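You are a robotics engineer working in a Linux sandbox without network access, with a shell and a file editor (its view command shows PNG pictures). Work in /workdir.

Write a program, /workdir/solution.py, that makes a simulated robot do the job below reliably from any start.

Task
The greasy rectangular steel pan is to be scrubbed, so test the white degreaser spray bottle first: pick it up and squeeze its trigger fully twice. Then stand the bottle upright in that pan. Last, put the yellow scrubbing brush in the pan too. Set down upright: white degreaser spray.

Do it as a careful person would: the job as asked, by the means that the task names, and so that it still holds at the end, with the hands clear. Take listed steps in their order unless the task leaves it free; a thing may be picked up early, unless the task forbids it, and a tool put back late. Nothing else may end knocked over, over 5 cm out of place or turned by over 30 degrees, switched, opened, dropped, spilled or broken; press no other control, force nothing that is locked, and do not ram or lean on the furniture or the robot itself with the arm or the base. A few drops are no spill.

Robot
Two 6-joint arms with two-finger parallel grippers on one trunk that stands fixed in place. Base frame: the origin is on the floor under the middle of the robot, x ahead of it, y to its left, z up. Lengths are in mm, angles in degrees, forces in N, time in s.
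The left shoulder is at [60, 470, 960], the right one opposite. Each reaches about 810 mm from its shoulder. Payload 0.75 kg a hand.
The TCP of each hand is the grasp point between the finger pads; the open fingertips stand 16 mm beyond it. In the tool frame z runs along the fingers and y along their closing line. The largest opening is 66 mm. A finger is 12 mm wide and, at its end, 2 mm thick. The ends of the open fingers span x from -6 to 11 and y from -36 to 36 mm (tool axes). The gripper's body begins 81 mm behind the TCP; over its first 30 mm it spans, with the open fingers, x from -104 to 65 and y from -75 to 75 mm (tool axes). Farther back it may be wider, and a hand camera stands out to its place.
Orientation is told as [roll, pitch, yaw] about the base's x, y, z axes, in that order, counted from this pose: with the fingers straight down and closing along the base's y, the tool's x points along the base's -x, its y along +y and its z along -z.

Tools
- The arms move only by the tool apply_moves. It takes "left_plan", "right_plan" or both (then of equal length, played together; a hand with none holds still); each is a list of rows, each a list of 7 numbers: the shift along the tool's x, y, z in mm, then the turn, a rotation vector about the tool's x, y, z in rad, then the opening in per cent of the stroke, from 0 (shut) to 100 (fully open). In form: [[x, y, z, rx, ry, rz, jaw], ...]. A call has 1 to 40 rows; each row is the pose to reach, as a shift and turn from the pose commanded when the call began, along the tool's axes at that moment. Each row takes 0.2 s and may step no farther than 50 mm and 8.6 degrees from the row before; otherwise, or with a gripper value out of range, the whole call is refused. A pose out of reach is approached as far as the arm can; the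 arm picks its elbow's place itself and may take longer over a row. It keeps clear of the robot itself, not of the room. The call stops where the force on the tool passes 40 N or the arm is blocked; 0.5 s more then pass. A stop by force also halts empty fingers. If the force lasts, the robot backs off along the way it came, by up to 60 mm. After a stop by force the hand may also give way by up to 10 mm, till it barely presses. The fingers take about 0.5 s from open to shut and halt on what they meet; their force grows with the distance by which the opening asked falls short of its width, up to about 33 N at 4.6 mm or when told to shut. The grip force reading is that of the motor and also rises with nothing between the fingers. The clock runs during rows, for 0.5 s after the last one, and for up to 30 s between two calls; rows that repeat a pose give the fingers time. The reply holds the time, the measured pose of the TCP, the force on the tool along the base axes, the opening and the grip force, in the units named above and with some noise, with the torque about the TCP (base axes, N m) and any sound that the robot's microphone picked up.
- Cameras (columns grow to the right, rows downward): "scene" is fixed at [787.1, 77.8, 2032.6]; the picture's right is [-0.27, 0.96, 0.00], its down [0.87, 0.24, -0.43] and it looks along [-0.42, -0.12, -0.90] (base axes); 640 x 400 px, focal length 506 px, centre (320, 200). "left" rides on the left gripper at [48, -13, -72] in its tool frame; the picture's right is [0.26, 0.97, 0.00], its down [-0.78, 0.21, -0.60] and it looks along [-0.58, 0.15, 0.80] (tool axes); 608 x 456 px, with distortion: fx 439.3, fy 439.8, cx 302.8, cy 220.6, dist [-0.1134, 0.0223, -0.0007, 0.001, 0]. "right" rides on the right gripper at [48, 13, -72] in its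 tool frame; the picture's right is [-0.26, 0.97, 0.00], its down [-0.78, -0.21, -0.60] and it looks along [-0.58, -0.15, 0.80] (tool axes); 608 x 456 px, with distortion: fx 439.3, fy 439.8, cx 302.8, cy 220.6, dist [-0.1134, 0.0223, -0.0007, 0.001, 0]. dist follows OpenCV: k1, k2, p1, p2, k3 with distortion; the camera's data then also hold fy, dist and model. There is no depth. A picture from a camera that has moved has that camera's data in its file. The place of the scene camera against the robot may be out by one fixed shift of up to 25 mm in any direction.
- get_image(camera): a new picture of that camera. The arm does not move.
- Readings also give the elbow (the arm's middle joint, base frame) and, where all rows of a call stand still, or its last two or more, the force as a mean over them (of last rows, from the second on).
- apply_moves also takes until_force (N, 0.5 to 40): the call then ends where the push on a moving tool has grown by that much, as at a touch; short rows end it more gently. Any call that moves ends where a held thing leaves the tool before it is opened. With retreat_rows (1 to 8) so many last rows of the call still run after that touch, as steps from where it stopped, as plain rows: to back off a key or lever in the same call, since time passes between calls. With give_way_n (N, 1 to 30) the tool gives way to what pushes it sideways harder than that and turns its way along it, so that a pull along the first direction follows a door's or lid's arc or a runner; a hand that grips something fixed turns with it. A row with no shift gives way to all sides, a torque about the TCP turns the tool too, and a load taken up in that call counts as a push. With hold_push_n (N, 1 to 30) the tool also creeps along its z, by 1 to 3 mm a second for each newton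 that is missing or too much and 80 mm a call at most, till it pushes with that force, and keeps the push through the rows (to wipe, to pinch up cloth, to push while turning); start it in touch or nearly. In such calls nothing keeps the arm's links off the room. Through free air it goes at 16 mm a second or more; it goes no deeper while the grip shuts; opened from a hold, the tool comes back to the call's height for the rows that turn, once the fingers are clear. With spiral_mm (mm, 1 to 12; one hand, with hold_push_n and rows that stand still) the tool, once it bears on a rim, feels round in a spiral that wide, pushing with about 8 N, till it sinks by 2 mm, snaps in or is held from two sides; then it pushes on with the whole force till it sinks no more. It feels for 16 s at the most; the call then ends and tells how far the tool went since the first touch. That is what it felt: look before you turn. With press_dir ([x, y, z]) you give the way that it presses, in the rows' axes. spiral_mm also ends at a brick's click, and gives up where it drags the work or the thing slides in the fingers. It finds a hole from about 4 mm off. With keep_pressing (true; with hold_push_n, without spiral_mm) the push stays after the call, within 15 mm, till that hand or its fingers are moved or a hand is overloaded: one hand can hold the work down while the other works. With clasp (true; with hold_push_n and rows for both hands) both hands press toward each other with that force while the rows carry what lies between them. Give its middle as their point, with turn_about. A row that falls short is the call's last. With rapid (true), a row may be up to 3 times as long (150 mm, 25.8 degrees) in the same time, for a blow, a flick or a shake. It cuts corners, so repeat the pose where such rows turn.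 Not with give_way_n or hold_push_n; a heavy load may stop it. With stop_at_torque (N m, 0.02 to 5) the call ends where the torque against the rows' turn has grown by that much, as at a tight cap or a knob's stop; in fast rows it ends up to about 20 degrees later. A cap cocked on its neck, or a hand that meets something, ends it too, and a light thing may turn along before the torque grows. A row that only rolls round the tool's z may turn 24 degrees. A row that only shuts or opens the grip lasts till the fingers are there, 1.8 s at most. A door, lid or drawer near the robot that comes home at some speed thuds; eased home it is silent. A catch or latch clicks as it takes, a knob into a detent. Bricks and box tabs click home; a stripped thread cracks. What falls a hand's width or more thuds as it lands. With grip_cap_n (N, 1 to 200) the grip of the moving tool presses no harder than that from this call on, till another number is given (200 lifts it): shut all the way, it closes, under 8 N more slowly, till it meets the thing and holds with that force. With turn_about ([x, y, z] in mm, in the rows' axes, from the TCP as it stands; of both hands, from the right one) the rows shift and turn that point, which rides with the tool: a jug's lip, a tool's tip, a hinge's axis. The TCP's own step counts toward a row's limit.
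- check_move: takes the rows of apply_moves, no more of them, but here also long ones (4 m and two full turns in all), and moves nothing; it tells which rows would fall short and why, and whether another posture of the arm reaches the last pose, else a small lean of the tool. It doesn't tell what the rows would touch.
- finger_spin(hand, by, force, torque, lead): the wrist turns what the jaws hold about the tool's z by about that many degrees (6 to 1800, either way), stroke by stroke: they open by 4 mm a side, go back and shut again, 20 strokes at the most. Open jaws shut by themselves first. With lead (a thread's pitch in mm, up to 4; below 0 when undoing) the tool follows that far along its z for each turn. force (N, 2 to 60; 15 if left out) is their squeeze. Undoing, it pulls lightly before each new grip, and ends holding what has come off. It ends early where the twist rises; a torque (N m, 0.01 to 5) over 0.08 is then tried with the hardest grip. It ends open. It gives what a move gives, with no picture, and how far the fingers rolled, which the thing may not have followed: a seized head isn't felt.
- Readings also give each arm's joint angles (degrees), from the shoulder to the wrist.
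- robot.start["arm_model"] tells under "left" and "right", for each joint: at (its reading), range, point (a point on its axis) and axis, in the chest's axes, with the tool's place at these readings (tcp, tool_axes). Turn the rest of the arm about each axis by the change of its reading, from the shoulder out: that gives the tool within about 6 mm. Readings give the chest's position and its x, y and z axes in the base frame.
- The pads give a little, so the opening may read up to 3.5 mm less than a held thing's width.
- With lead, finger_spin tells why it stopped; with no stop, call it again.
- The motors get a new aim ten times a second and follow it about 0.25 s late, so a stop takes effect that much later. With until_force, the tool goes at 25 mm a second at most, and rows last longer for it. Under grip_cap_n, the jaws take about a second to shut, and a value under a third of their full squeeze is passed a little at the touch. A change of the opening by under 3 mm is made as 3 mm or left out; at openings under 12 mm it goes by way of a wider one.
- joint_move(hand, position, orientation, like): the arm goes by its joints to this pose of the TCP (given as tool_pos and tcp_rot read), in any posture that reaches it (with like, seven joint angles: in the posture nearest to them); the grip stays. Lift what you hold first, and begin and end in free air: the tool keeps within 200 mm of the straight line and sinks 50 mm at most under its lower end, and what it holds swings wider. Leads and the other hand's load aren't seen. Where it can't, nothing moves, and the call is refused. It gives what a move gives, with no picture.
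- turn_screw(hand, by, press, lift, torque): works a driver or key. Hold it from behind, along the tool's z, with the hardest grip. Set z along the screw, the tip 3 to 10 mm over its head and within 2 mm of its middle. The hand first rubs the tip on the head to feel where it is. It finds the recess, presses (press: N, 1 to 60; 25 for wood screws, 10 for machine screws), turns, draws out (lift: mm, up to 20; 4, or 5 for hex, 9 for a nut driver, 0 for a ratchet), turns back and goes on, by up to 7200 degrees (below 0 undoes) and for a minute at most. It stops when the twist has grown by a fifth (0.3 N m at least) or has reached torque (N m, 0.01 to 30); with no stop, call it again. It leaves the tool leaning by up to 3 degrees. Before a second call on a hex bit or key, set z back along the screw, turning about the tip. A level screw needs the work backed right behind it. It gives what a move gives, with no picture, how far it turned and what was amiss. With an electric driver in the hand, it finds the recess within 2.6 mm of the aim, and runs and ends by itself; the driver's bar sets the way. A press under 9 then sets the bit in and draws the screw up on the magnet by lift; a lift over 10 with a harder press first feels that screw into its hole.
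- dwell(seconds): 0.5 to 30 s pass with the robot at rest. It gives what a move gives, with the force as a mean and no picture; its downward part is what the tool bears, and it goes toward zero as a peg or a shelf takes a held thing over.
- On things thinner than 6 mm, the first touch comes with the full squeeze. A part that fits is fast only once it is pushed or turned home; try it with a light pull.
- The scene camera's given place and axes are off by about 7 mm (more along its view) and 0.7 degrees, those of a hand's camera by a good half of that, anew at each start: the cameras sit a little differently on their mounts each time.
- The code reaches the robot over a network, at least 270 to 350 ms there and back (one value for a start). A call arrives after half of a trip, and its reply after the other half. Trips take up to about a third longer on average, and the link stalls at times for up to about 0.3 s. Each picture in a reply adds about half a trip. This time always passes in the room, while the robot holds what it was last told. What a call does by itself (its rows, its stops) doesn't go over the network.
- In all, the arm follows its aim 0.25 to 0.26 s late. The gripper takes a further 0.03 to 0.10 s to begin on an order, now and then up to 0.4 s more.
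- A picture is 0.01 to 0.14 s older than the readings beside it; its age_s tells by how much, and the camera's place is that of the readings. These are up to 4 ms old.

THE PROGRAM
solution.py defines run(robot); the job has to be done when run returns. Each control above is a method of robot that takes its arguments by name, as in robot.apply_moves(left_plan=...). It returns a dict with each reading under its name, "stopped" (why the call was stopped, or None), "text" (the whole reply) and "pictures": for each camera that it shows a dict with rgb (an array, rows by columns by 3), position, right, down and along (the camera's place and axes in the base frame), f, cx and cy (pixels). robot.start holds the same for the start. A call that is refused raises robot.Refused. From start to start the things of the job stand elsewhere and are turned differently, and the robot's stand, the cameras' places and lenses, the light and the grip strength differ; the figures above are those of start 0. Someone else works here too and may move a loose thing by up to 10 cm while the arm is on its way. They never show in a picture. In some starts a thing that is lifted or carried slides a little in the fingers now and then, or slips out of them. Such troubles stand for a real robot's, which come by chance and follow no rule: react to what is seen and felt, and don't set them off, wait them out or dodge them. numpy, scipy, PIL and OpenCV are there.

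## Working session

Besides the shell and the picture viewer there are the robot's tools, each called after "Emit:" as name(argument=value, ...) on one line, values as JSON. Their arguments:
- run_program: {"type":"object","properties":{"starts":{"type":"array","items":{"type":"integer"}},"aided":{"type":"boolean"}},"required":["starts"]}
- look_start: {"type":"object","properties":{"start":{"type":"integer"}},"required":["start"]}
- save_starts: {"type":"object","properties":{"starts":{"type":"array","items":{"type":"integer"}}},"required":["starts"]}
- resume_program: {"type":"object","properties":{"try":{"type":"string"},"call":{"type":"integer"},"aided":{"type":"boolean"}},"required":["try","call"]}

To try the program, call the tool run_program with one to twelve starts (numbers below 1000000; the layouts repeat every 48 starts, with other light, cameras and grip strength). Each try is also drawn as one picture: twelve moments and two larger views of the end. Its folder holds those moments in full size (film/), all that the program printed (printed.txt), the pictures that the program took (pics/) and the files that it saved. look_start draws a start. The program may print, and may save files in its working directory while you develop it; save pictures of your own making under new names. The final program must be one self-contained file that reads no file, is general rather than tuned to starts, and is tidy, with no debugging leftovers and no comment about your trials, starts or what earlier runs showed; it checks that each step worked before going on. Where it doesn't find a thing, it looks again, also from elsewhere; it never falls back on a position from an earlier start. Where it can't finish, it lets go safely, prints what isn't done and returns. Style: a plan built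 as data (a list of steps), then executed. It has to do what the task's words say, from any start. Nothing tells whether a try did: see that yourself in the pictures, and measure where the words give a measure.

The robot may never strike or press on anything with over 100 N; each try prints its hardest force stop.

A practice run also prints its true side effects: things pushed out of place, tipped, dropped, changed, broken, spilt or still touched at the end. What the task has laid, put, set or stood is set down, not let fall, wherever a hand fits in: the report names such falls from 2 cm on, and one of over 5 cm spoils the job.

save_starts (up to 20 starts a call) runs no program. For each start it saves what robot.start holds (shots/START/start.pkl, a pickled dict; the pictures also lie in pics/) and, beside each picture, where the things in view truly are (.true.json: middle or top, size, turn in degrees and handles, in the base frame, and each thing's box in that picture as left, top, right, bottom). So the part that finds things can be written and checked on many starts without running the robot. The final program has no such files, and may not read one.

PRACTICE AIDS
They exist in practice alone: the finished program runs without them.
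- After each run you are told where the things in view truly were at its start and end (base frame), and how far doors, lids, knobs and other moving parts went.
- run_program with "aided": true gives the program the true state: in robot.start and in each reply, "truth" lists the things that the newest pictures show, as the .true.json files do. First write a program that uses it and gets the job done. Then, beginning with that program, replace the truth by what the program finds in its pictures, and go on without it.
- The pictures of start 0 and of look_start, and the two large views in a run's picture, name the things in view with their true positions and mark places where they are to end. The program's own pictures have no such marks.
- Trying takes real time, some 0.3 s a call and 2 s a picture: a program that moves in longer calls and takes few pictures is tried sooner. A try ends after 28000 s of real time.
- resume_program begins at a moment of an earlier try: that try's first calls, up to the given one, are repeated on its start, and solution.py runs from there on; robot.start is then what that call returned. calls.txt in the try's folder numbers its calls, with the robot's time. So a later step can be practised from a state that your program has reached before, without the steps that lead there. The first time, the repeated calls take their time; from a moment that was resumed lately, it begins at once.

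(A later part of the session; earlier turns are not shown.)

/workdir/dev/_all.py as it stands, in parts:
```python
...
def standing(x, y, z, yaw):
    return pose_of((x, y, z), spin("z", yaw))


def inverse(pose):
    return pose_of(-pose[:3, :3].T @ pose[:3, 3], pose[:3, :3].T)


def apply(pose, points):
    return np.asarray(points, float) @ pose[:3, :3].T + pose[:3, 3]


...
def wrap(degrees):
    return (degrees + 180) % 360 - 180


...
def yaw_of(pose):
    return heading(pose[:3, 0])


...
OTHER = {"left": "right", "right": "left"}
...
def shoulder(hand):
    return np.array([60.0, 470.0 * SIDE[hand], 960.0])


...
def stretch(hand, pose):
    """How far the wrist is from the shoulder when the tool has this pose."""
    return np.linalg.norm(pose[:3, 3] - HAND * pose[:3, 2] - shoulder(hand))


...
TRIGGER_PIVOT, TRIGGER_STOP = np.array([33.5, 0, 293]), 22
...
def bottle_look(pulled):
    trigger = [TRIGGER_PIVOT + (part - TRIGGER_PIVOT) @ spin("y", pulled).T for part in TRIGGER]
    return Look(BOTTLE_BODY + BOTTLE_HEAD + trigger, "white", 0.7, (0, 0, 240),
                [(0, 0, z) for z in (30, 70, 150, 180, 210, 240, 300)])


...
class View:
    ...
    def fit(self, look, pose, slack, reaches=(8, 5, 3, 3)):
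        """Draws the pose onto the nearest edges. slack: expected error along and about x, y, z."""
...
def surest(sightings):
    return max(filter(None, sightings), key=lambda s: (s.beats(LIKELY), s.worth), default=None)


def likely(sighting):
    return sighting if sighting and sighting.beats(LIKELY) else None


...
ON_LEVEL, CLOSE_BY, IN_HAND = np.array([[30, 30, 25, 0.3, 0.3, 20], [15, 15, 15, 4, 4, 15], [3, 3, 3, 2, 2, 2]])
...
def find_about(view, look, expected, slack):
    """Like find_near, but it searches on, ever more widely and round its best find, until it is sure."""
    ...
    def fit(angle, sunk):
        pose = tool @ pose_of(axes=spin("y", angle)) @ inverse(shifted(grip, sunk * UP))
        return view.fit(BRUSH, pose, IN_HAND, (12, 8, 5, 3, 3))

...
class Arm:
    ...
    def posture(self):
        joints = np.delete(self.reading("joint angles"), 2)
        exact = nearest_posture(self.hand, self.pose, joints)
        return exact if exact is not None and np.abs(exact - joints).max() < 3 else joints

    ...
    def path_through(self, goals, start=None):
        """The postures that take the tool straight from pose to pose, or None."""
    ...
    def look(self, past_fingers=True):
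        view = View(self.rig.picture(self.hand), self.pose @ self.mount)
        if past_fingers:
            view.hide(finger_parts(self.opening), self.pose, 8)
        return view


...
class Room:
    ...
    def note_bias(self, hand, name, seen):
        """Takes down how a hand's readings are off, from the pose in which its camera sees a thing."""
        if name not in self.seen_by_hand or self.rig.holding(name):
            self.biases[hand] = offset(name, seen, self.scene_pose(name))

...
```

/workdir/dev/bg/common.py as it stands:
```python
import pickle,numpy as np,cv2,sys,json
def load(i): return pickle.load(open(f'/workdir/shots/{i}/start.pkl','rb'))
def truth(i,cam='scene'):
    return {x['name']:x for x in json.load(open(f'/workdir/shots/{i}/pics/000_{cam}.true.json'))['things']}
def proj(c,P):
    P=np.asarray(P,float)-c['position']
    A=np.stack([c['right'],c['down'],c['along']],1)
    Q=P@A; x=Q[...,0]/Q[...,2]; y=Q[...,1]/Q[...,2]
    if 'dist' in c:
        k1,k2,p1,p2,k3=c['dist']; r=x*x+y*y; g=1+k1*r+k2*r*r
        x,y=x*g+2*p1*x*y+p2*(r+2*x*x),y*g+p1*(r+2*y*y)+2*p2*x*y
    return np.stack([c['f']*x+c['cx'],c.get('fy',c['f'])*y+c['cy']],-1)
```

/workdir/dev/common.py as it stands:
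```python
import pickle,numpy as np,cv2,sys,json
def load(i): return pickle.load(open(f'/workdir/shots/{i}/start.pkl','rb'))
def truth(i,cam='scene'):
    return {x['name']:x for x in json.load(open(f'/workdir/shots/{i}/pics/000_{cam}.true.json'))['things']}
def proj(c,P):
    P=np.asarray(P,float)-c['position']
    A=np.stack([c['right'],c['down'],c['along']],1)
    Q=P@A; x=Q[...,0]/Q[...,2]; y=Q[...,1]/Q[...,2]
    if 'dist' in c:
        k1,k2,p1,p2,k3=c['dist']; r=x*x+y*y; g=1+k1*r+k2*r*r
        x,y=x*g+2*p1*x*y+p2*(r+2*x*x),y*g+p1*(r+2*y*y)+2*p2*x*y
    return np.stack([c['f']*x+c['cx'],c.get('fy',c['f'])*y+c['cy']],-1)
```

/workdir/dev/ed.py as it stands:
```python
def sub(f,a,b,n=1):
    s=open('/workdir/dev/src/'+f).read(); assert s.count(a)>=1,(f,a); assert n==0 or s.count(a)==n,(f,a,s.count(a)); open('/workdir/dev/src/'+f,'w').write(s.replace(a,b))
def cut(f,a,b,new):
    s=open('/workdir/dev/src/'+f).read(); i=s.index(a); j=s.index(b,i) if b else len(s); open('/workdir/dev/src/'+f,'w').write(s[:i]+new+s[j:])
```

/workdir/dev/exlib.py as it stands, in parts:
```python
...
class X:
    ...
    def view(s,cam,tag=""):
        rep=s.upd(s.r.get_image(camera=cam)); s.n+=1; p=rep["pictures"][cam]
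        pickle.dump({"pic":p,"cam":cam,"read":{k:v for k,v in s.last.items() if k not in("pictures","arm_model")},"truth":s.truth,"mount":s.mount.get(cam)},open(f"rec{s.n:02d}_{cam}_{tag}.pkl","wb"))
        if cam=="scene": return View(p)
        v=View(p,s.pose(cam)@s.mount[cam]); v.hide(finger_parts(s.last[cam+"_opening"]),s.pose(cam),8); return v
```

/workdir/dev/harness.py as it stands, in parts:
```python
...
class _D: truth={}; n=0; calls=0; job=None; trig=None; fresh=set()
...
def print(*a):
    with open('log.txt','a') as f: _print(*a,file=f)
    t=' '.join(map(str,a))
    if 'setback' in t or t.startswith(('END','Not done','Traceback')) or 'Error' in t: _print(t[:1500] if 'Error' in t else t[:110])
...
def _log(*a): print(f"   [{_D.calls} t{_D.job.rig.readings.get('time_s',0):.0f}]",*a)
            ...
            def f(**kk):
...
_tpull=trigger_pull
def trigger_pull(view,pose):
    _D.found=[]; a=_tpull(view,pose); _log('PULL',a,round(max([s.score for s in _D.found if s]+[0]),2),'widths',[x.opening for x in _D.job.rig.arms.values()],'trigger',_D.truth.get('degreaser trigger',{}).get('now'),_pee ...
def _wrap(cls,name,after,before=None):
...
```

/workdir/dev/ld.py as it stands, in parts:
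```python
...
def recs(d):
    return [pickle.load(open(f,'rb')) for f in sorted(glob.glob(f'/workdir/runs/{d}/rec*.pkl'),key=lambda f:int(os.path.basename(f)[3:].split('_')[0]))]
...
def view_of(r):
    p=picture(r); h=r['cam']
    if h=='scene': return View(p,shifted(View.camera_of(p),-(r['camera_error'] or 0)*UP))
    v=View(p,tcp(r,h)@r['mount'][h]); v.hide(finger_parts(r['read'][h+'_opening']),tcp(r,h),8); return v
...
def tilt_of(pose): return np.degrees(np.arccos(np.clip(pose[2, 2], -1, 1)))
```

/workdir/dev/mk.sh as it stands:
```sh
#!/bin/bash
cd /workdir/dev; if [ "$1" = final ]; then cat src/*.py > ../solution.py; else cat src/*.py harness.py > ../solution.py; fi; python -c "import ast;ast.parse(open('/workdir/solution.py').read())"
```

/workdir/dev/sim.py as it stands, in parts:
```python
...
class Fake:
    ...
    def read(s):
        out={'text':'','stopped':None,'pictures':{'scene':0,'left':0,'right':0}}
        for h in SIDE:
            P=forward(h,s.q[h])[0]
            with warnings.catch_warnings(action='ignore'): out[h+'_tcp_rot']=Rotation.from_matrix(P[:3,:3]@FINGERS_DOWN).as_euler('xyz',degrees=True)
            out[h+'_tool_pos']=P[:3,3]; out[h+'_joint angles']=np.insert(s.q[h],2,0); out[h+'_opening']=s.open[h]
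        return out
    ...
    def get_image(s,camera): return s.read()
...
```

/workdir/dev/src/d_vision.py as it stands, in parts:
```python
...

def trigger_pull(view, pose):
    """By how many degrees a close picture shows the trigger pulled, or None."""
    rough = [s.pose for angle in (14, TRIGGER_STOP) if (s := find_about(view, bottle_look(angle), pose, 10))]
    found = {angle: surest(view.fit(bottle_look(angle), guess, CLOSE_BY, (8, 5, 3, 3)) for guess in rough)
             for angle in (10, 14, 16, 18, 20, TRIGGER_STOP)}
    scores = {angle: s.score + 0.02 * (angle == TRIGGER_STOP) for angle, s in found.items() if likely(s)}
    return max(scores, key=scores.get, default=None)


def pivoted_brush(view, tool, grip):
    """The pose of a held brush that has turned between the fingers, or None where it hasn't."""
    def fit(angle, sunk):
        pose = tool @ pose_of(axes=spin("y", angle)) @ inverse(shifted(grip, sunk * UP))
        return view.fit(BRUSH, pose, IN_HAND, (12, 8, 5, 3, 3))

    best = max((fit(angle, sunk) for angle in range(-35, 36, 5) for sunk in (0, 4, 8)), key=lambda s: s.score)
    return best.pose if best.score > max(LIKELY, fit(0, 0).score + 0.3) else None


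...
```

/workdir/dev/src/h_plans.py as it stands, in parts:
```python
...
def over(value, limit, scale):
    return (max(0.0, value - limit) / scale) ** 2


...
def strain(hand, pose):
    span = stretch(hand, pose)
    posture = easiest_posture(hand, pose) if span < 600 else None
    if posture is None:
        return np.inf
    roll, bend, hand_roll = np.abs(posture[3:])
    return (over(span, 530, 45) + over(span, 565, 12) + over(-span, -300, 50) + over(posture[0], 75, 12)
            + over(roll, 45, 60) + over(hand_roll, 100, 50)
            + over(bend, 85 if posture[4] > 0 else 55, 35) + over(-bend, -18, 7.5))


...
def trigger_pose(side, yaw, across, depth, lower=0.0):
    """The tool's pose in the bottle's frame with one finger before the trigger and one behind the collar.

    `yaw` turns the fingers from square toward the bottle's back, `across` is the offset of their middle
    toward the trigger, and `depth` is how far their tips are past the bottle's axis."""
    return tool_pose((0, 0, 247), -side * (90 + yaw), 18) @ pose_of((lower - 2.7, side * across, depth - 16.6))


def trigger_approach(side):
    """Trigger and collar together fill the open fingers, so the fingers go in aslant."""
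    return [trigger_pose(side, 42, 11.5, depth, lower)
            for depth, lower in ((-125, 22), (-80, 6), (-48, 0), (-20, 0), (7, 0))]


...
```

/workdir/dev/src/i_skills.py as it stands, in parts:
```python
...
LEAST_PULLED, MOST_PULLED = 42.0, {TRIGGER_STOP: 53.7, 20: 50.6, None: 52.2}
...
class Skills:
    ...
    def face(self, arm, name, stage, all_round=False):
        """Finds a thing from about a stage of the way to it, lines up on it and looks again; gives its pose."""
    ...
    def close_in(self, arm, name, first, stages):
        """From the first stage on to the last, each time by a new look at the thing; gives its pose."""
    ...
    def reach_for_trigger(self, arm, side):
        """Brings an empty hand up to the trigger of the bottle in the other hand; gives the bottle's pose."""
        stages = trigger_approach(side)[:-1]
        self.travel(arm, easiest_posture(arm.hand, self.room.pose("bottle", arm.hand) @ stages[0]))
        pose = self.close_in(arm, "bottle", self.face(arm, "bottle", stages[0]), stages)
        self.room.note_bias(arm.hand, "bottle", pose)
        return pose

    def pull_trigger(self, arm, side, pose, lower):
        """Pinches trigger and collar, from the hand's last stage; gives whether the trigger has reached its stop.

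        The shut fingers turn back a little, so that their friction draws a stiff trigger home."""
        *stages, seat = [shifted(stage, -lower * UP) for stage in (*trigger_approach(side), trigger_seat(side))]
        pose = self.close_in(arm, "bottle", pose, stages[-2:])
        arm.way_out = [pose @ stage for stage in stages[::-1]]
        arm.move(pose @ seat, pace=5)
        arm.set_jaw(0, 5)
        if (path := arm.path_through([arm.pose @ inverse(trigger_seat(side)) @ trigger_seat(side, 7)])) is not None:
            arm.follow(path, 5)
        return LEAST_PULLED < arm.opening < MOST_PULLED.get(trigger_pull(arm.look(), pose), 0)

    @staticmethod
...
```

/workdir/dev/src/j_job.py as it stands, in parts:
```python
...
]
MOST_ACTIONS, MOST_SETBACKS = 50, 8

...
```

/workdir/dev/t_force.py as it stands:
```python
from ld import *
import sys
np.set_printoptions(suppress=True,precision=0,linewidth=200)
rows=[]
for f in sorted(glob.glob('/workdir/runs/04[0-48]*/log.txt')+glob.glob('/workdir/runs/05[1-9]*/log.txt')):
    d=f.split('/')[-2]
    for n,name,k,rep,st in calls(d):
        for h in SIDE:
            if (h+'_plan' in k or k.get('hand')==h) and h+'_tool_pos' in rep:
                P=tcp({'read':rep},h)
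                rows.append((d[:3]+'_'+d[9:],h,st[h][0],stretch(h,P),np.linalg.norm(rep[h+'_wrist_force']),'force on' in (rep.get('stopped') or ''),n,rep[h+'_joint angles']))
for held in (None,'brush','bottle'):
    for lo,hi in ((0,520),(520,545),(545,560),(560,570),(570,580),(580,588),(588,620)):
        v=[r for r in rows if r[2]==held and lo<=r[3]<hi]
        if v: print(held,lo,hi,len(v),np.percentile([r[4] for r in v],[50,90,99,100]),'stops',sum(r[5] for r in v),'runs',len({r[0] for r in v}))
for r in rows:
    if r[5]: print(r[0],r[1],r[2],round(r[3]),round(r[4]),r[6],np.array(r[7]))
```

```bash
cd /workdir/dev; cat > t_yaw.py <<'E'
from ld import *
import sys
np.set_printoptions(suppress=True,precision=1,linewidth=200)
def pull2(view,pose):
    rough = [s.pose for angle in (14, TRIGGER_STOP) if (s := find_about(view, bottle_look(angle), pose, 10))]
    found = {angle: surest(view.fit(bottle_look(angle), guess, CLOSE_BY, (8, 5, 3, 3)) for guess in rough) for angle in (10, 14, 16, 18, 20, TRIGGER_STOP)}
    scores = {angle: s.score + 0.02 * (angle == TRIGGER_STOP) for angle, s in found.items() if likely(s)}
    a=max(scores, key=scores.get, default=None); return found[a] if a else None
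for d in sorted(glob.glob('/workdir/runs/051_*')):
    d=os.path.basename(d); R=recs(d); last=None
    for i,r in enumerate(R):
        h=r['cam']
        if h=='scene' or r['held'][OTHER[h]][0]!='bottle': continue
        if r['fits'] and r['fits'][-1][2] is not None: last=r; continue
        if r['read'][h+'_opening']<56 and last:
            pose=last['fits'][-1][2]; s=pull2(view_of(r),pose)
            t0=last['truth']['white degreaser spray']; t1=R[i+1]['truth']['white degreaser spray']
            nxt=next((q for q in R[i+1:i+5] if q['cam']==h and q['fits'] and q['fits'][-1][2] is not None),None)
            L=inverse(pose)@s.pose
            side=np.sign(apply(inverse(pose),shoulder(h))[1])
            print(d[9:],h[0],'side',side,'true dyaw %.0f'%wrap(t1['yaw']-t0['yaw']),'seen dyaw %.1f'%yaw_of(L),'dpos',apply(L,(0,0,247))-(0,0,247),'tilt %.1f'%tilt_of(L),'| next',nxt and ('%.1f'%yaw_of(inverse(pose)@nxt['fits'][-1][2]),apply(inverse(pose)@nxt['fits'][-1][2],(0,0,247))-(0,0,247)))
E
python t_yaw.py
```

```text
7018 l side 1.0 true dyaw 1 seen dyaw 1.0 dpos [-2.1  5.7 10. ] tilt 2.6 | next ('1.6', array([-0.6, -0.2,  2.6]))
7018 l side 1.0 true dyaw 1 seen dyaw -0.9 dpos [-2.2  6.6  8.8] tilt 2.9 | next None
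8016 l side 1.0 true dyaw -3 seen dyaw -3.2 dpos [ 0.1  4.6 -1.1] tilt 3.0 | next ('-5.1', array([ 0.5,  2.2, -2.5]))
8016 l side 1.0 true dyaw 2 seen dyaw 2.6 dpos [ 0.1  0.9 -1.3] tilt 1.2 | next None
8018 r side -1.0 true dyaw -14 seen dyaw -14.3 dpos [-0.9 -0.5 -0.3] tilt 2.8 | next ('-14.0', array([-1.6,  2. , -2.5]))
8018 r side -1.0 true dyaw -18 seen dyaw -18.1 dpos [-1.6 -1.5  0.4] tilt 2.0 | next None
8023 l side -1.0 true dyaw 6 seen dyaw 6.9 dpos [8.7 1.5 2.9] tilt 2.8 | next ('5.7', array([ 3.4, -3.7, -2.4]))
8023 l side -1.0 true dyaw 6 seen dyaw 3.3 dpos [8.5 3.8 0.6] tilt 0.6 | next None
8026 l side 1.0 true dyaw 0 seen dyaw 1.9 dpos [-2.   5.1 10.7] tilt 1.5 | next ('0.1', array([-0.9,  0.6,  2.9]))
8026 l side 1.0 true dyaw -7 seen dyaw -7.9 dpos [-0.   1.7  8.3] tilt 2.6 | next None
8027 l side -1.0 true dyaw 4 seen dyaw 4.0 dpos [ 6.   3.9 -4.1] tilt 2.7 | next ('4.2', array([ 0.9,  1.1, -0.3]))
8027 l side -1.0 true dyaw 5 seen dyaw 5.2 dpos [ 5.8  3.3 -5.6] tilt 1.5 | next None
8028 l side -1.0 true dyaw 3 seen dyaw 3.8 dpos [-0.5 -1.7 -3.7] tilt 1.0 | next ('2.2', array([ 0. ,  3.7, -1.6]))
8028 l side -1.0 true dyaw 4 seen dyaw 5.9 dpos [-0.5 -2.  -3.2] tilt 1.3 | next None
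8029 l side -1.0 true dyaw 1 seen dyaw 1.6 dpos [ 1.3  1.  11.1] tilt 3.3 | next ('1.4', array([2.2, 1.3, 1.3]))
8029 l side -1.0 true dyaw 3 seen dyaw 4.2 dpos [3.1 0.5 7.3] tilt 1.8 | next None
8030 l side -1.0 true dyaw 7 seen dyaw 6.4 dpos [ 6.1 -0.2  5.8] tilt 1.5 | next ('5.8', array([0.6, 0.5, 0.6]))
8030 l side -1.0 true dyaw 4 seen dyaw 3.9 dpos [ 6.8 -0.3  5.7] tilt 1.9 | next None
8031 l side -1.0 true dyaw -2 seen dyaw -2.0 dpos [ 7.  -0.2  0.7] tilt 2.2 | next ('-2.4', array([-0. ,  1.7,  1. ]))
8031 l side -1.0 true dyaw 1 seen dyaw -0.1 dpos [ 7.1 -0.5 -0. ] tilt 2.2 | next None
8032 l side -1.0 true dyaw 7 seen dyaw 8.4 dpos [ 4.5 -1.  -3.3] tilt 1.3 | next ('7.0', array([ 3.3, -3.3, -5.5]))
8032 l side -1.0 true dyaw 7 seen dyaw 6.7 dpos [ 5.9 -2.3 -2.8] tilt 0.8 | next None
8033 l side 1.0 true dyaw -6 seen dyaw -5.1 dpos [ 4.2  1.6 -1.2] tilt 6.3 | next ('-4.8', array([ 1.3,  3.4, -3.6]))
8033 l side 1.0 true dyaw -6 seen dyaw -6.0 dpos [ 4.  -1.  -0.5] tilt 2.3 | next None
```

```bash
cd /workdir; cat > solution.py <<'E'
import cv2, numpy as np
def run(robot):
    ims=[]
    for c in ("left","right"):
        r=robot.get_image(camera=c); ims.append(np.asarray(r["pictures"][c]["rgb"],np.uint8)[:,:,::-1])
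    print(r.get("truth"))
    cv2.imwrite("two.png",np.hstack(ims))
E
```

```text
(no output)
```

Emit:
resume_program(try="051_start8028", call=87, aided=true)

```text
start 8028: the program ran to its end; ended at 204 s after 2 calls; force stops 0; side effects: degreaser is still touched; degreaser trigger is still touched; picture: runs/052_start8028/film.png
truly, at the start (base frame, mm): white degreaser spray middle [543.0, -191.0, 1010.0], turned -24.0 degrees; degreaser trigger middle [512.0, -177.0, 1120.0], turned to -0.0 degrees (shut 0.0, open 22.0); gastro pan top [435.0, 106.0, 859.0], turned -154.0 degrees; scrubbing brush middle [444.0, -433.0, 897.0], turned 159.0 degrees; steam pan middle [435.0, 106.0, 905.0], turned -154.0 degrees; sponge middle [700.0, 455.0, 871.0]
truly, at the end (base frame, mm): white degreaser spray middle [304.0, -144.0, 1065.0], turned -1.0 degrees; degreaser trigger middle [270.0, -144.0, 1174.0], turned to -0.0 degrees (shut 0.0, open 22.0); gastro pan top [435.0, 106.0, 859.0], turned -154.0 degrees; scrubbing brush middle [444.0, -433.0, 897.0], turned 159.0 degrees; steam pan middle [435.0, 106.0, 905.0], turned -154.0 degrees
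truly, parts that move: degreaser trigger turns from 0 (shut) to 22 (open) degrees: -0 at the start, -0 to 22 on the way, -0 at the end; dish soap pump slides from 0 (shut) to 20 (open) mm: -0 at the start, -0 to -0 on the way, -0 at the end
[{'name': 'white degreaser spray', 'centre': [304.0, -144.0, 1065.0], 'size': [97.0, 84.0, 310.0], 'yaw': -1.0, 'tilt': 1, 'foot_top_z': [909.0, 1220.0]}, {'name': 'degreaser trigger', 'centre': [270.0, -144.0, 1174.0], 'handles': [[263.0, -144.0, 1161.0]], 'moves': 'turns', 'axis': [-0.01, -1.0, -0.01], 'pivot': [279.0, -145.0, 1202.0], 'now': -0.0, 'shut_open': [0.0, 22.0]}, {'name': 'gastro pan', 'top': [435.0, 106.0, 859.0], 'size': [270.0, 210.0], 'yaw': -154.0}, {'name': 'scrubbing brush', 'centre': [444.0, -433.0, 897.0], 'size': [163.0, 63.0, 84.0], 'yaw': 159.0, 'tilt': 0, 'foot_top_z': [855.0, 939.0], 'handles': [[453.0, -437.0, 930.0]]}, {'name': 'steam pan', 'centre': [435.0, 106.0, 905.0], 'size': [325.0, 265.0, 100.0], 'yaw': -154.0, 'tilt': 0, 'foot_top_z': [855.0, 955.0]}]
```

View /workdir/runs/052_start8028/two.png

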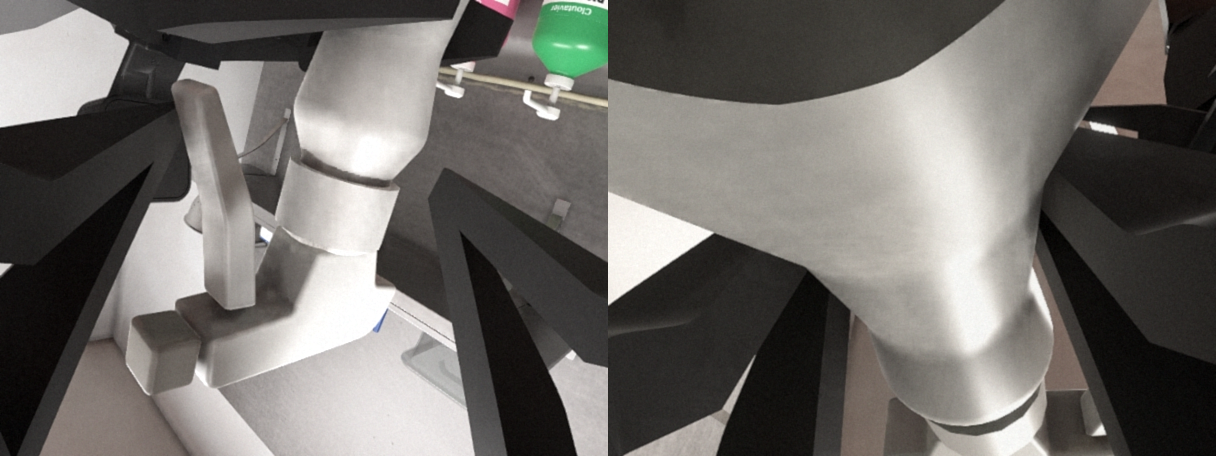

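```bash
cd /workdir/dev; python - <<'E'
from ed import *
sub('h_plans.py','''    return [trigger_pose(side, 42, 11.5, depth, lower)
            for depth, lower in ((-125, 22), (-80, 6), (-48, 0), (-20, 0), (7, 0))]''',
'''    return [trigger_pose(side, 42, *place)
            for place in ((16, -125, 22), (16, -80, 6), (16, -48), (14.5, -20), (11.5, 7))]''')
cut('d_vision.py','def trigger_pull','def pivoted_brush','''def trigger_pull(view, pose):
    """By how many degrees a close picture shows the trigger pulled (or None), and the bottle turned from a pose."""
    rough = [s.pose for angle in (14, TRIGGER_STOP) if (s := find_about(view, bottle_look(angle), pose, 10))]
    found = {angle: surest(view.fit(bottle_look(angle), guess, CLOSE_BY, (8, 5, 3, 3)) for guess in rough)
             for angle in (10, 14, 16, 18, 20, TRIGGER_STOP)}
    scores = {angle: s.score + 0.02 * (angle == TRIGGER_STOP) for angle, s in found.items() if likely(s)}
    angle = max(scores, key=scores.get, default=None)
    return angle, yaw_of(inverse(pose) @ found[angle].pose) if scores else 0.0


''')
sub('i_skills.py','''        return LEAST_PULLED < arm.opening < MOST_PULLED.get(trigger_pull(arm.look(), pose), 0)
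''','''        angle, turn = trigger_pull(arm.look(), pose)
        way_out = [pose @ standing(0, 0, 0, turn) @ stage for stage in stages[::-1]]
        if arm.path_through(way_out[:3]) is not None:
            arm.way_out = way_out
        return LEAST_PULLED < arm.opening < MOST_PULLED.get(angle, 0)
''')
sub('i_skills.py','''        pose = self.close_in(arm, "bottle", self.face(arm, "bottle", stages[0]), stages)
        self.room.note_bias(arm.hand, "bottle", pose)
        return pose
''','''        pose = self.face(arm, "bottle", stages[0])
        self.room.note_bias(arm.hand, "bottle", pose)
        return self.close_in(arm, "bottle", pose, stages)
''')
E
grep -n "trigger_pull" *.py | cut -c1-160; cat sim.py | head -120; grep -n -i "trigger" src/c_shapes.py
```

```text
_all.py:658:def trigger_pull(view, pose):
_all.py:2058:        return LEAST_PULLED < arm.opening < MOST_PULLED.get(trigger_pull(arm.look(), pose), 0)
harness.py:73:_tpull=trigger_pull
harness.py:74:def trigger_pull(view,pose):
sim.py:97:Room.survey=survey; Room.overview=lambda *a:None; Room.check_over_pan=over; Room.sight=sight; Arm.calibrate=cal; Arm.look=lambda a,**k:None; Skills.me
t_close.py:13:    a=trigger_pull(view_of(r),last)
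"""offline logic test: sim.py "range(48)" [jitter]"""
import ld,_all as A,sys,time,io,contextlib,traceback
from ld import *
np.set_printoptions(suppress=True,precision=0,linewidth=200)
A.SAG[:]=0; A.STICK[:]=0; A.STICK_BY_WEIGHT[:]=0
class Fake:
    class Refused(Exception): pass
    def __init__(s,seed,jit):
        s.rng=rng=np.random.default_rng(seed); st=load(seed%48); T=truth(seed%48)
        s.T={n:true_pose(T[k]) for n,k in(('pan','steam pan'),('bottle','white degreaser spray'),('brush','scrubbing brush'))}
        s.err=np.append(rng.normal(0,14,2),0)*(jit>0)
        back=apply(s.T['pan'],rounded_rectangle(PAN_OUTSIDE,30,0))[:,0].max()
        s.pot=([((0,0,0),(0,0,100),122)],pose_of((max(back,540)+180,s.T['pan'][1,3]-70,COUNTER)))
        s.q={h:np.delete(st[h+'_joint angles'],2).astype(float) for h in SIDE}; s.cmd={h:forward(h,s.q[h])[0] for h in SIDE}
        s.open={h:66. for h in SIDE}; s.held={h:None for h in SIDE}; s.notes=[]; s.far=0; s.sing=0; s.gap=(99,''); s.t=0; s.pulls=0; s.jit=jit
        s.mover=rng.choice(['bottle','brush','pan',None,None,None]) if jit else None; s.slide=jit and rng.random()<0.2
        s.pivot=int(rng.choice([-22,-22,-22,22,0])) if jit else 0
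        s.start={**s.read(),'pictures':{'scene':0,'left':0,'right':0}}
    def read(s):
        out={'text':'','stopped':None,'pictures':{'scene':0,'left':0,'right':0}}
        for h in SIDE:
            P=forward(h,s.q[h])[0]
            with warnings.catch_warnings(action='ignore'): out[h+'_tcp_rot']=Rotation.from_matrix(P[:3,:3]@FINGERS_DOWN).as_euler('xyz',degrees=True)
            out[h+'_tool_pos']=P[:3,3]; out[h+'_joint angles']=np.insert(s.q[h],2,0); out[h+'_opening']=s.open[h]
        return out
    def level(s,P): return COUNTER+4*(np.abs(apply(inverse(s.T['pan']),P[:3,3])[:2])<PAN_BOTTOM).all()
    def go(s,h,q):
        s.q[h]=q; P=forward(h,q)[0]; s.far=max(s.far,round(stretch(h,P))*bool(s.held[h] and s.held[h][0]=='bottle')); s.sing+=bool(s.held[h] and abs(q[4])<4); cloud=cloud_of(GRIPPER_SOLID+finger_solid(s.open[h])); name=None
        if s.held[h]:
            name,g=s.held[h]; s.T[name]=P@inverse(g); cloud=np.concatenate([cloud,apply(inverse(g),CLOUD[name])])
        for n in ('pan','bottle','brush','pot','arm'):
            if n==name: continue
            if n in('bottle','brush','arm') and np.linalg.norm(s.T['bottle' if n=='arm' else n][:3,3]+(0,0,50 if n=='brush' else 230)-P[:3,3])<(75 if n=='brush' else 70) and not name: continue
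            sol=[s.pot] if n=='pot' else arm_solids(OTHER[h],s.q[OTHER[h]],s.open[OTHER[h]]) if n=='arm' else [(SOLID[n],s.T[n])]
            s.gap=min(s.gap,(round(Obstacles(sol).arm_gap(h,q,cloud)),n+':'+h[0]+':'+str(name)))
    def apply_moves(s,**k):
        (key,rows),=k.items(); h=key[:-5]; base=s.cmd[h]
        for r in rows:
            s.t+=.2; s.cmd[h]=P=base@pose_of(r[:3],turn_matrix(r[3:6]))
            if s.held[h]:
                name,g=s.held[h]; L=P@inverse(g); P=shifted(P,max(0,s.level(L)-L[2,3])*UP)
            q=min(postures(h,P,0),key=lambda p:np.abs(p-s.q[h]).sum(),default=None)
            if q is None: s.notes.append('UNREACH')
            else:
                if np.abs(q-s.q[h]).max()>90: s.notes.append('JUMP')
                s.go(h,q)
            o=r[6]*.66; tcp=forward(h,s.q[h])[0]
            if o>5:
                if s.held[h]:
                    name=s.held[h][0]; L=s.T[name]
                    if L[2,3]-s.level(L)>3: s.notes.append('DROP')
                    s.T[name]=standing(*L[:2,3],s.level(L),yaw_of(L)); s.held[h]=None
                s.open[h]=o
            elif not s.held[h] and s.open[h]>5 and s.open[h]!=50:
                s.open[h]=0
                if s.held[OTHER[h]]: s.open[h]=50; s.pulls+=1
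                else:
                    for n,z,w in(('bottle',WAIST,32),('brush',70,23)):
                        if np.linalg.norm(apply(s.T[n],(0,0,z))-tcp[:3,3])<15: s.held[h]=(n,inverse(s.T[n])@tcp); s.open[h]=w; s.notes.append(h[0]+n[:2])
        return s.read()
    def joint_move(s,hand,position,orientation,like):
        P=pose_of(position,Rotation.from_euler('xyz',orientation,degrees=True).as_matrix()@FINGERS_DOWN); like=np.delete(like,2)
        for q in joint_path(s.q[hand],like)[1:]: s.go(hand,q)
        s.cmd[hand]=P; s.t+=2
        m=s.mover
        if m and s.t>12 and not any(s.held.values()) and s.level(s.T['bottle'])==COUNTER and (m!='brush' or s.rng.random()<.3):
            for _ in range(50):
                a=s.rng.uniform(0,6.3); N=shifted(s.T[m]@standing(0,0,0,s.rng.uniform(-20,20)),s.rng.uniform(40,100)*np.array([np.cos(a),np.sin(a),0]))
                cl=CLOUD.get(m,cloud_of(PAN_SOLID)); O=Obstacles([(SOLID[n],s.T[n]) for n in SOLID if n!=m]+[s.pot]+[x for h in SIDE for x in arm_solids(h,s.q[h],66)])
                if O.gap(cl,N)>35 and apply(N,cl)[:,0].min()>240 and N[0,3]<700: s.T[m]=N; s.mover=None; s.notes.append('moved '+m); break
        return s.read()
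    def get_image(s,camera): return s.read()
def survey(room,view=None):
    survey0(room); return [n for n in SOLID if n!="brush"]
def survey0(room):
    f=room.rig.robot
    for n in SOLID:
        if not room.rig.holding(n): room.poses[n]=shifted(f.T[n],f.err)
def over(room,arm):
    survey(room); room.biases[arm.hand]=-room.rig.robot.err
def sight(room,arm,name,expected,slack,all_round):
    f=room.rig.robot; P=f.T[name]
    if distance(P,expected)>slack+25: return None
    return turned(shifted(P,f.rng.normal(0,.7,3)),turn_matrix(f.rng.normal(0,.015,3)),apply(P,LOOK[name].middle))
def slide(arm):
    f=arm.rig.robot
    if f.slide and f.T['bottle'][2,3]>900 and f.rng.random()<.3:
        f.slide=False; f.notes.append('slide'); arm.grip=shifted(arm.grip,40*UP); f.held[arm.hand]=('bottle',shifted(f.held[arm.hand][1],40*UP)); return 40.
    return 0.
def pivot(arm):
    f=arm.rig.robot
    if f.pivot and f.T['brush'][2,3]>900 and f.rng.random()<.5:
        a=f.pivot; f.pivot=0; f.notes.append(f'pivot{a}'); D=pose_of(axes=spin('y',-a))
        arm.grip=shifted(arm.grip,4*UP)@D; f.held[arm.hand]=('brush',shifted(f.held[arm.hand][1],4*UP)@D); return True
    return False
def cal(arm,p): arm.mount=np.eye(4)
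Room.survey=survey; Room.overview=lambda *a:None; Room.check_over_pan=over; Room.sight=sight; Arm.calibrate=cal; Arm.look=lambda a,**k:None; Skills.measure_slide=staticmethod(slide); Skills.measure_pivot=staticmethod(pivot); A.trigger_pull=lambda v,p:22
if __name__=='__main__':
  for seed in eval(sys.argv[1]):
    f=Fake(seed,len(sys.argv)>2); out=io.StringIO(); t0=time.time()
    with contextlib.redirect_stdout(out):
        try: run(f)
        except Exception: print('setback',traceback.format_exc()[-900:])
    for c in (Planner,Choices):
        for m in vars(c).values():
            if hasattr(m,'cache_clear'): m.cache_clear()
    L=out.getvalue().split('\n'); ok=f.pulls==2 and f.level(f.T['bottle'])>COUNTER and f.level(f.T['brush'])>COUNTER and not any(f.held.values())
    sb=[l.split('setback')[1][2:] for l in L if 'setback' in l]
    if 'Traceback' in out.getvalue(): print(out.getvalue()[-900:])
    print(seed,'OK ' if ok else 'FAIL',f'{time.time()-t0:.0f}s',f.gap,f.far,'sing',f.sing,*[n for k,n in enumerate(f.notes) if not k or f.notes[k-1]!=n or n[0] in 'lr'],'|',*dict((x,0) for x in [f'{s}*{sb.count(s)};' for s in sb]),flush=True)
51:TRIGGER_PIVOT, TRIGGER_STOP = np.array([33.5, 0, 293]), 22
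52:TRIGGER = [
80:    trigger = [TRIGGER_PIVOT + (part - TRIGGER_PIVOT) @ spin("y", pulled).T for part in TRIGGER]
81:    return Look(BOTTLE_BODY + BOTTLE_HEAD + trigger, "white", 0.7, (0, 0, 240),
```

```bash
cd /workdir/dev; sed -i 's/A.trigger_pull=lambda v,p:22/A.trigger_pull=lambda v,p:(22,0.0)/' sim.py; python - <<'E'
s=open('harness.py').read()
s=s.replace("a=_tpull(view,pose); _log('PULL',a,","a=_tpull(view,pose); _log('PULL',a[0],round(a[1]),")
open('harness.py','w').write(s)
E
python t_force.py; cat src/b_kin.py
```

```text
None 0 520 5013 [12. 18. 22. 37.] stops 1 runs 75
None 520 545 592 [17. 24. 28. 34.] stops 1 runs 73
None 545 560 296 [20. 27. 30. 31.] stops 0 runs 62
None 560 570 189 [21. 28. 31. 31.] stops 0 runs 56
None 570 580 149 [23. 30. 34. 35.] stops 0 runs 49
None 580 588 41 [24. 32. 33. 33.] stops 0 runs 21
None 588 620 30 [30. 33. 36. 36.] stops 0 runs 6
brush 0 520 701 [ 7. 19. 25. 30.] stops 0 runs 69
brush 520 545 125 [11. 25. 28. 30.] stops 0 runs 34
brush 545 560 236 [10. 25. 31. 31.] stops 0 runs 41
brush 560 570 310 [16. 30. 33. 34.] stops 0 runs 60
brush 570 580 195 [23. 32. 34. 37.] stops 0 runs 50
brush 580 588 27 [25. 32. 35. 35.] stops 2 runs 9
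brush 588 620 103 [26. 34. 37. 38.] stops 4 runs 7
bottle 0 520 1015 [ 7. 21. 26. 29.] stops 0 runs 74
bottle 520 545 471 [ 4. 24. 29. 30.] stops 0 runs 61
bottle 545 560 146 [ 6. 28. 31. 32.] stops 0 runs 45
bottle 560 570 79 [19. 28. 35. 35.] stops 0 runs 33
bottle 570 580 69 [17. 33. 39. 39.] stops 1 runs 25
bottle 580 588 14 [16. 31. 38. 39.] stops 1 runs 6
bottle 588 620 13 [19. 33. 36. 36.] stops 2 runs 7
040_2052 right bottle 594 9 109 [ 35.  46.   0.  34. -86. -74. 101.]
040_2052 right bottle 592 36 135 [ 35.  47.   0.  36. -86. -74. 100.]
041_2028 right bottle 580 5 77 [50. 40.  0. 44.  4. -3. -0.]
043_6045 left bottle 579 10 178 [-29.  46.   0.  45. -82. -81.  93.]
051_8027 right None 378 2 119 [  8.   2.   0. 114.  37.  58. -94.]
051_8028 left None 524 15 88 [ 78.  18.   0.  72. -49.  29.  52.]
051_8028 left brush 586 23 245 [ 74.  51.   0.  41. -24.  68.  51.]
051_8028 left brush 585 5 247 [ 74.  49.   0.  41. -24.  68.  51.]
051_8028 left brush 589 12 258 [ 74.  52.   0.  39. -24.  69.  51.]
051_8028 left brush 589 30 260 [ 74.  51.   0.  39. -23.  69.  51.]
051_8028 left brush 588 12 262 [ 74.  50.   0.  39. -23.  70.  51.]
051_8028 left brush 589 14 272 [ 74.  53.   0.  38. -24.  70.  51.]
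# ---------------------------------------------------------------- arm kinematics
# A posture is the six moving joints: waist, shoulder, elbow, forearm roll, wrist bend, hand roll.

SIDE = {"left": 1.0, "right": -1.0}
OTHER = {"left": "right", "right": "left"}
UPPER_ARM, UPPER_ARM_BEND, FOREARM, HAND = 305.9, 11.3, 300.0, 200.0
JOINT_LOW = np.array([-175, -104, 2, -175, -105, -175])
JOINT_HIGH = np.array([175, 70, 178, 175, 126, 175])
PARKED = np.array([-40.0, -42, 100, 0, 95, 0])
FINGERS_DOWN = np.diag([-1.0, 1.0, -1.0])
FINGERS_LEVEL = spin("y", -90) @ FINGERS_DOWN


def shoulder(hand):
    return np.array([60.0, 470.0 * SIDE[hand], 960.0])


def tool_pose(place, bearing, dip, roll=0.0):
    """Fingers pointing along `bearing`, `dip` degrees below level; the camera is underneath."""
    return pose_of(place, spin("z", bearing) @ spin("y", dip) @ FINGERS_LEVEL @ spin("z", roll))


def forward(hand, posture):
    """The tool's pose, the elbow and the wrist in a posture."""
    sense = -SIDE[hand]
    waist = spin("z", sense * posture[0])
    elbow = shoulder(hand) + UPPER_ARM * (waist @ spin("y", posture[1] + UPPER_ARM_BEND))[:, 2]
    forearm = waist @ spin("y", posture[1] + posture[2] - 90)
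    wrist = elbow + FOREARM * forearm[:, 0]
    axes = forearm @ spin("x", sense * posture[3]) @ spin("y", posture[4]) @ spin("x", sense * posture[5])
    axes = axes @ FINGERS_LEVEL
    return pose_of(wrist + HAND * axes[:, 2], axes), elbow, wrist


def stretch(hand, pose):
    """How far the wrist is from the shoulder when the tool has this pose."""
    return np.linalg.norm(pose[:3, 3] - HAND * pose[:3, 2] - shoulder(hand))


def postures(hand, pose, margin=3.0):
    """The elbow-up postures that reach a pose, `margin` degrees inside the joints' limits."""
    wrist = pose[:3, 3] - HAND * pose[:3, 2] - shoulder(hand)
    span = np.linalg.norm(wrist)
    if not 100 < span < UPPER_ARM + FOREARM - 2:
        return []
    bearing, rise = heading(wrist), np.degrees(np.arcsin(wrist[2] / span))
    at_shoulder = np.degrees(np.arccos((UPPER_ARM ** 2 + span ** 2 - FOREARM ** 2) / (2 * UPPER_ARM * span)))
    at_wrist = np.degrees(np.arccos((FOREARM ** 2 + span ** 2 - UPPER_ARM ** 2) / (2 * FOREARM * span)))
    lean, dip = 90 - rise - at_shoulder - UPPER_ARM_BEND, at_wrist - rise
    rest = (spin("z", bearing) @ spin("y", dip)).T @ pose[:3, :3] @ FINGERS_LEVEL.T
    sense, found = -SIDE[hand], []
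    for s in (1, -1):
        posture = np.array([sense * bearing, lean, dip + 90 - lean,
                            sense * heading((-s * rest[2, 0], s * rest[1, 0])),
                            s * np.degrees(np.arccos(np.clip(rest[0, 0], -1, 1))),
                            sense * heading((s * rest[0, 2], s * rest[0, 1]))])
        if (posture >= JOINT_LOW + margin).all() and (posture <= JOINT_HIGH - margin).all():
            found.append(posture)
    return found


def nearest_posture(hand, pose, like):
    return min(postures(hand, pose), key=lambda p: np.abs(p - like).sum(), default=None)


def posture_with(hand, arm_joints, axes, like):
    """The posture with these waist, shoulder and elbow angles that gives the tool these axes, or None."""
    wrist = forward(hand, (*arm_joints, 0, 0, 0))[2]
    return nearest_posture(hand, pose_of(wrist + HAND * axes[:, 2], axes), like)


def leaning(hand, posture, lean):
    """The posture with another shoulder angle but the tool's height and axes kept, or None."""
    tool, _, wrist = forward(hand, posture)
    drop = shoulder(hand)[2] + UPPER_ARM * np.cos(np.radians(lean + UPPER_ARM_BEND)) - wrist[2]
    elbow = np.degrees(np.arcsin(np.clip(drop / FOREARM, -1, 1))) + 90 - lean
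    return posture_with(hand, (posture[0], lean, elbow), tool[:3, :3], posture) if elbow > 25 else None


# The bottle is near the payload: far out, the shoulder can hold it and lean forward, but not draw it back.
LADEN_MASSES = np.array([0.85, 0.93, 0.98])     # at the elbow, the wrist and the tool, kg
MOST_MOMENT = 1.13                              # kg m


def overload(hand, posture):
    """By how much the weight of an arm with the bottle is beyond what its shoulder can draw back."""
    tool, elbow, wrist = forward(hand, posture)
    outward = spin("z", -SIDE[hand] * posture[0])[:, 0]
    return LADEN_MASSES @ (np.array([elbow, wrist, tool[:3, 3]]) - shoulder(hand)) @ outward / 1000 - MOST_MOMENT


def farthest_lean(hand, posture):
    """The largest shoulder angle from which an arm with the bottle can come to this posture."""
    lean = posture[1]
    while (outer := leaning(hand, posture, lean + 2)) is not None and overload(hand, outer) < -0.01:
        lean += 2
    return lean + 0.5
```

```bash
cd /workdir/dev; python - <<'E'
from ed import *
sub('h_plans.py','''    return (over(span, 530, 45) + over(span, 565, 12) + over(-span, -300, 50) + over(posture[0], 75, 12)
            + over(roll, 45, 60) + over(hand_roll, 100, 50)''','''    return (over(span, 530, 45) + over(span, 565, 12) + over(span, 577, 5) + over(-span, -300, 50)
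            + over(posture[0], 75, 12) + over(roll, 45, 60) + over(hand_roll, 100, 50)''')
sub('j_job.py','MOST_ACTIONS, MOST_SETBACKS = 50, 8','MOST_ACTIONS, MOST_SETBACKS = 60, 12')
s=open('sim.py').read()
s=s.replace("s.sing+=bool(","s.farb=max(getattr(s,'farb',0),round(stretch(h,P))*bool(s.held[h] and s.held[h][0]=='brush')); s.sing+=bool(").replace("f.gap,f.far,'sing'","f.gap,f.far,f.farb,'sing'")
open('sim.py','w').write(s)
E
python lint.py | grep -v shadows; (python sim.py "range(0,48,2)" > sim_a.txt 2>&1 &) ; sleep 2; timeout 570 python sim.py "range(1,48,2)" > sim_b.txt 2>&1; cat sim_a.txt sim_b.txt | sort -n
```

```text
unused in anywhere {'pose'}
once []
long [] lines 2286
0 OK  15s (8, 'bottle:l:None') 559 561 sing 0 rbo rbr |
1 OK  17s (9, 'bottle:l:None') 496 562 sing 0 rbo rbr lbr |
2 OK  21s (7, 'bottle:r:None') 493 559 sing 0 lbo rbr lbr |
3 OK  14s (8, 'bottle:l:None') 545 568 sing 0 rbo rbr |
4 OK  15s (8, 'bottle:l:None') 534 571 sing 0 rbo rbr |
5 OK  32s (2, 'bottle:r:None') 534 558 sing 0 rbo lbo rbr lbr |
6 OK  12s (7, 'bottle:l:None') 537 559 sing 0 rbo rbr |
7 OK  17s (8, 'bottle:l:None') 569 572 sing 0 rbo lbr |
8 OK  15s (8, 'bottle:l:None') 537 575 sing 0 rbo rbr lbr |
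9 OK  14s (10, 'bottle:l:None') 547 563 sing 0 rbo lbr |
10 OK  19s (9, 'bottle:l:None') 574 572 sing 0 rbo rbr lbr |
11 OK  15s (8, 'bottle:l:None') 546 578 sing 0 rbo rbr lbr |
12 OK  29s (7, 'bottle:l:None') 578 564 sing 0 rbo rbo rbr |
13 OK  15s (8, 'bottle:l:None') 544 577 sing 0 rbo rbr |
14 OK  14s (8, 'bottle:l:None') 550 570 sing 0 rbo rbr |
15 OK  16s (6, 'bottle:l:None') 553 572 sing 0 rbo rbr lbr |
16 OK  18s (7, 'bottle:l:None') 548 577 sing 0 rbo rbr |
17 OK  24s (7, 'bottle:l:None') 557 572 sing 0 rbo rbo rbr |
18 OK  22s (-2, 'pan:l:None') 490 559 sing 0 rbo rbr lbr |
19 OK  22s (9, 'bottle:l:None') 548 577 sing 0 rbo rbr lbr |
20 OK  14s (7, 'bottle:l:None') 553 577 sing 0 rbo rbr |
21 OK  27s (8, 'bottle:l:None') 530 579 sing 0 rbo rbo rbr lbr |
22 OK  14s (8, 'bottle:l:None') 489 562 sing 0 rbo rbr |
23 OK  16s (7, 'bottle:l:None') 492 572 sing 0 rbo rbr lbr |
24 OK  14s (10, 'bottle:l:None') 555 573 sing 0 rbo lbr |
25 OK  14s (6, 'pan:r:None') 557 564 sing 0 rbo rbr |
26 OK  13s (8, 'bottle:l:None') 548 573 sing 0 rbo rbr |
27 OK  20s (7, 'bottle:l:None') 573 564 sing 0 rbo rbr |
28 OK  26s (8, 'bottle:l:None') 548 567 sing 0 rbo rbo rbr lbr |
29 OK  11s (8, 'pan:r:None') 563 565 sing 0 rbo rbr |
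30 OK  29s (8, 'bottle:l:None') 574 566 sing 0 rbo rbr |
31 OK  14s (8, 'bottle:l:None') 554 565 sing 0 rbo rbr |
32 OK  35s (9, 'bottle:r:None') 543 577 sing 0 rbo rbo lbo rbr lbr |
33 OK  20s (8, 'bottle:l:None') 540 586 sing 0 rbo rbr lbr |
34 OK  22s (8, 'bottle:l:None') 540 589 sing 0 rbo rbr lbr |
35 OK  18s (8, 'bottle:l:None') 557 572 sing 0 rbo rbo rbr |
36 OK  22s (9, 'bottle:l:None') 555 575 sing 0 rbo rbo rbr lbr |
37 OK  18s (7, 'bottle:l:None') 488 596 sing 0 rbo rbr lbr |
38 OK  22s (7, 'bottle:l:None') 540 572 sing 0 rbo rbr lbr |
39 OK  13s (9, 'bottle:l:None') 549 577 sing 0 rbo rbr |
40 OK  15s (7, 'bottle:l:None') 544 578 sing 0 rbo rbr |
41 OK  13s (8, 'bottle:r:None') 513 572 sing 0 lbo lbr |
42 OK  15s (8, 'bottle:l:None') 506 562 sing 0 rbo rbr |
43 OK  26s (7, 'bottle:l:None') 550 567 sing 0 rbo rbr |
45 OK  17s (8, 'bottle:l:None') 579 572 sing 0 rbo rbr lbr |
47 OK  14s (7, 'bottle:l:None') 551 561 sing 0 rbo rbr |
```

```bash
cd /workdir/dev; sleep 20; cat sim_a.txt | tail -2; ./mk.sh; cp -r src src_053
```

```text
44 OK  26s (8, 'bottle:l:None') 541 576 sing 0 rbo rbo rbr lbr |
46 OK  16s (9, 'bottle:l:None') 547 557 sing 0 rbo rbr |
```

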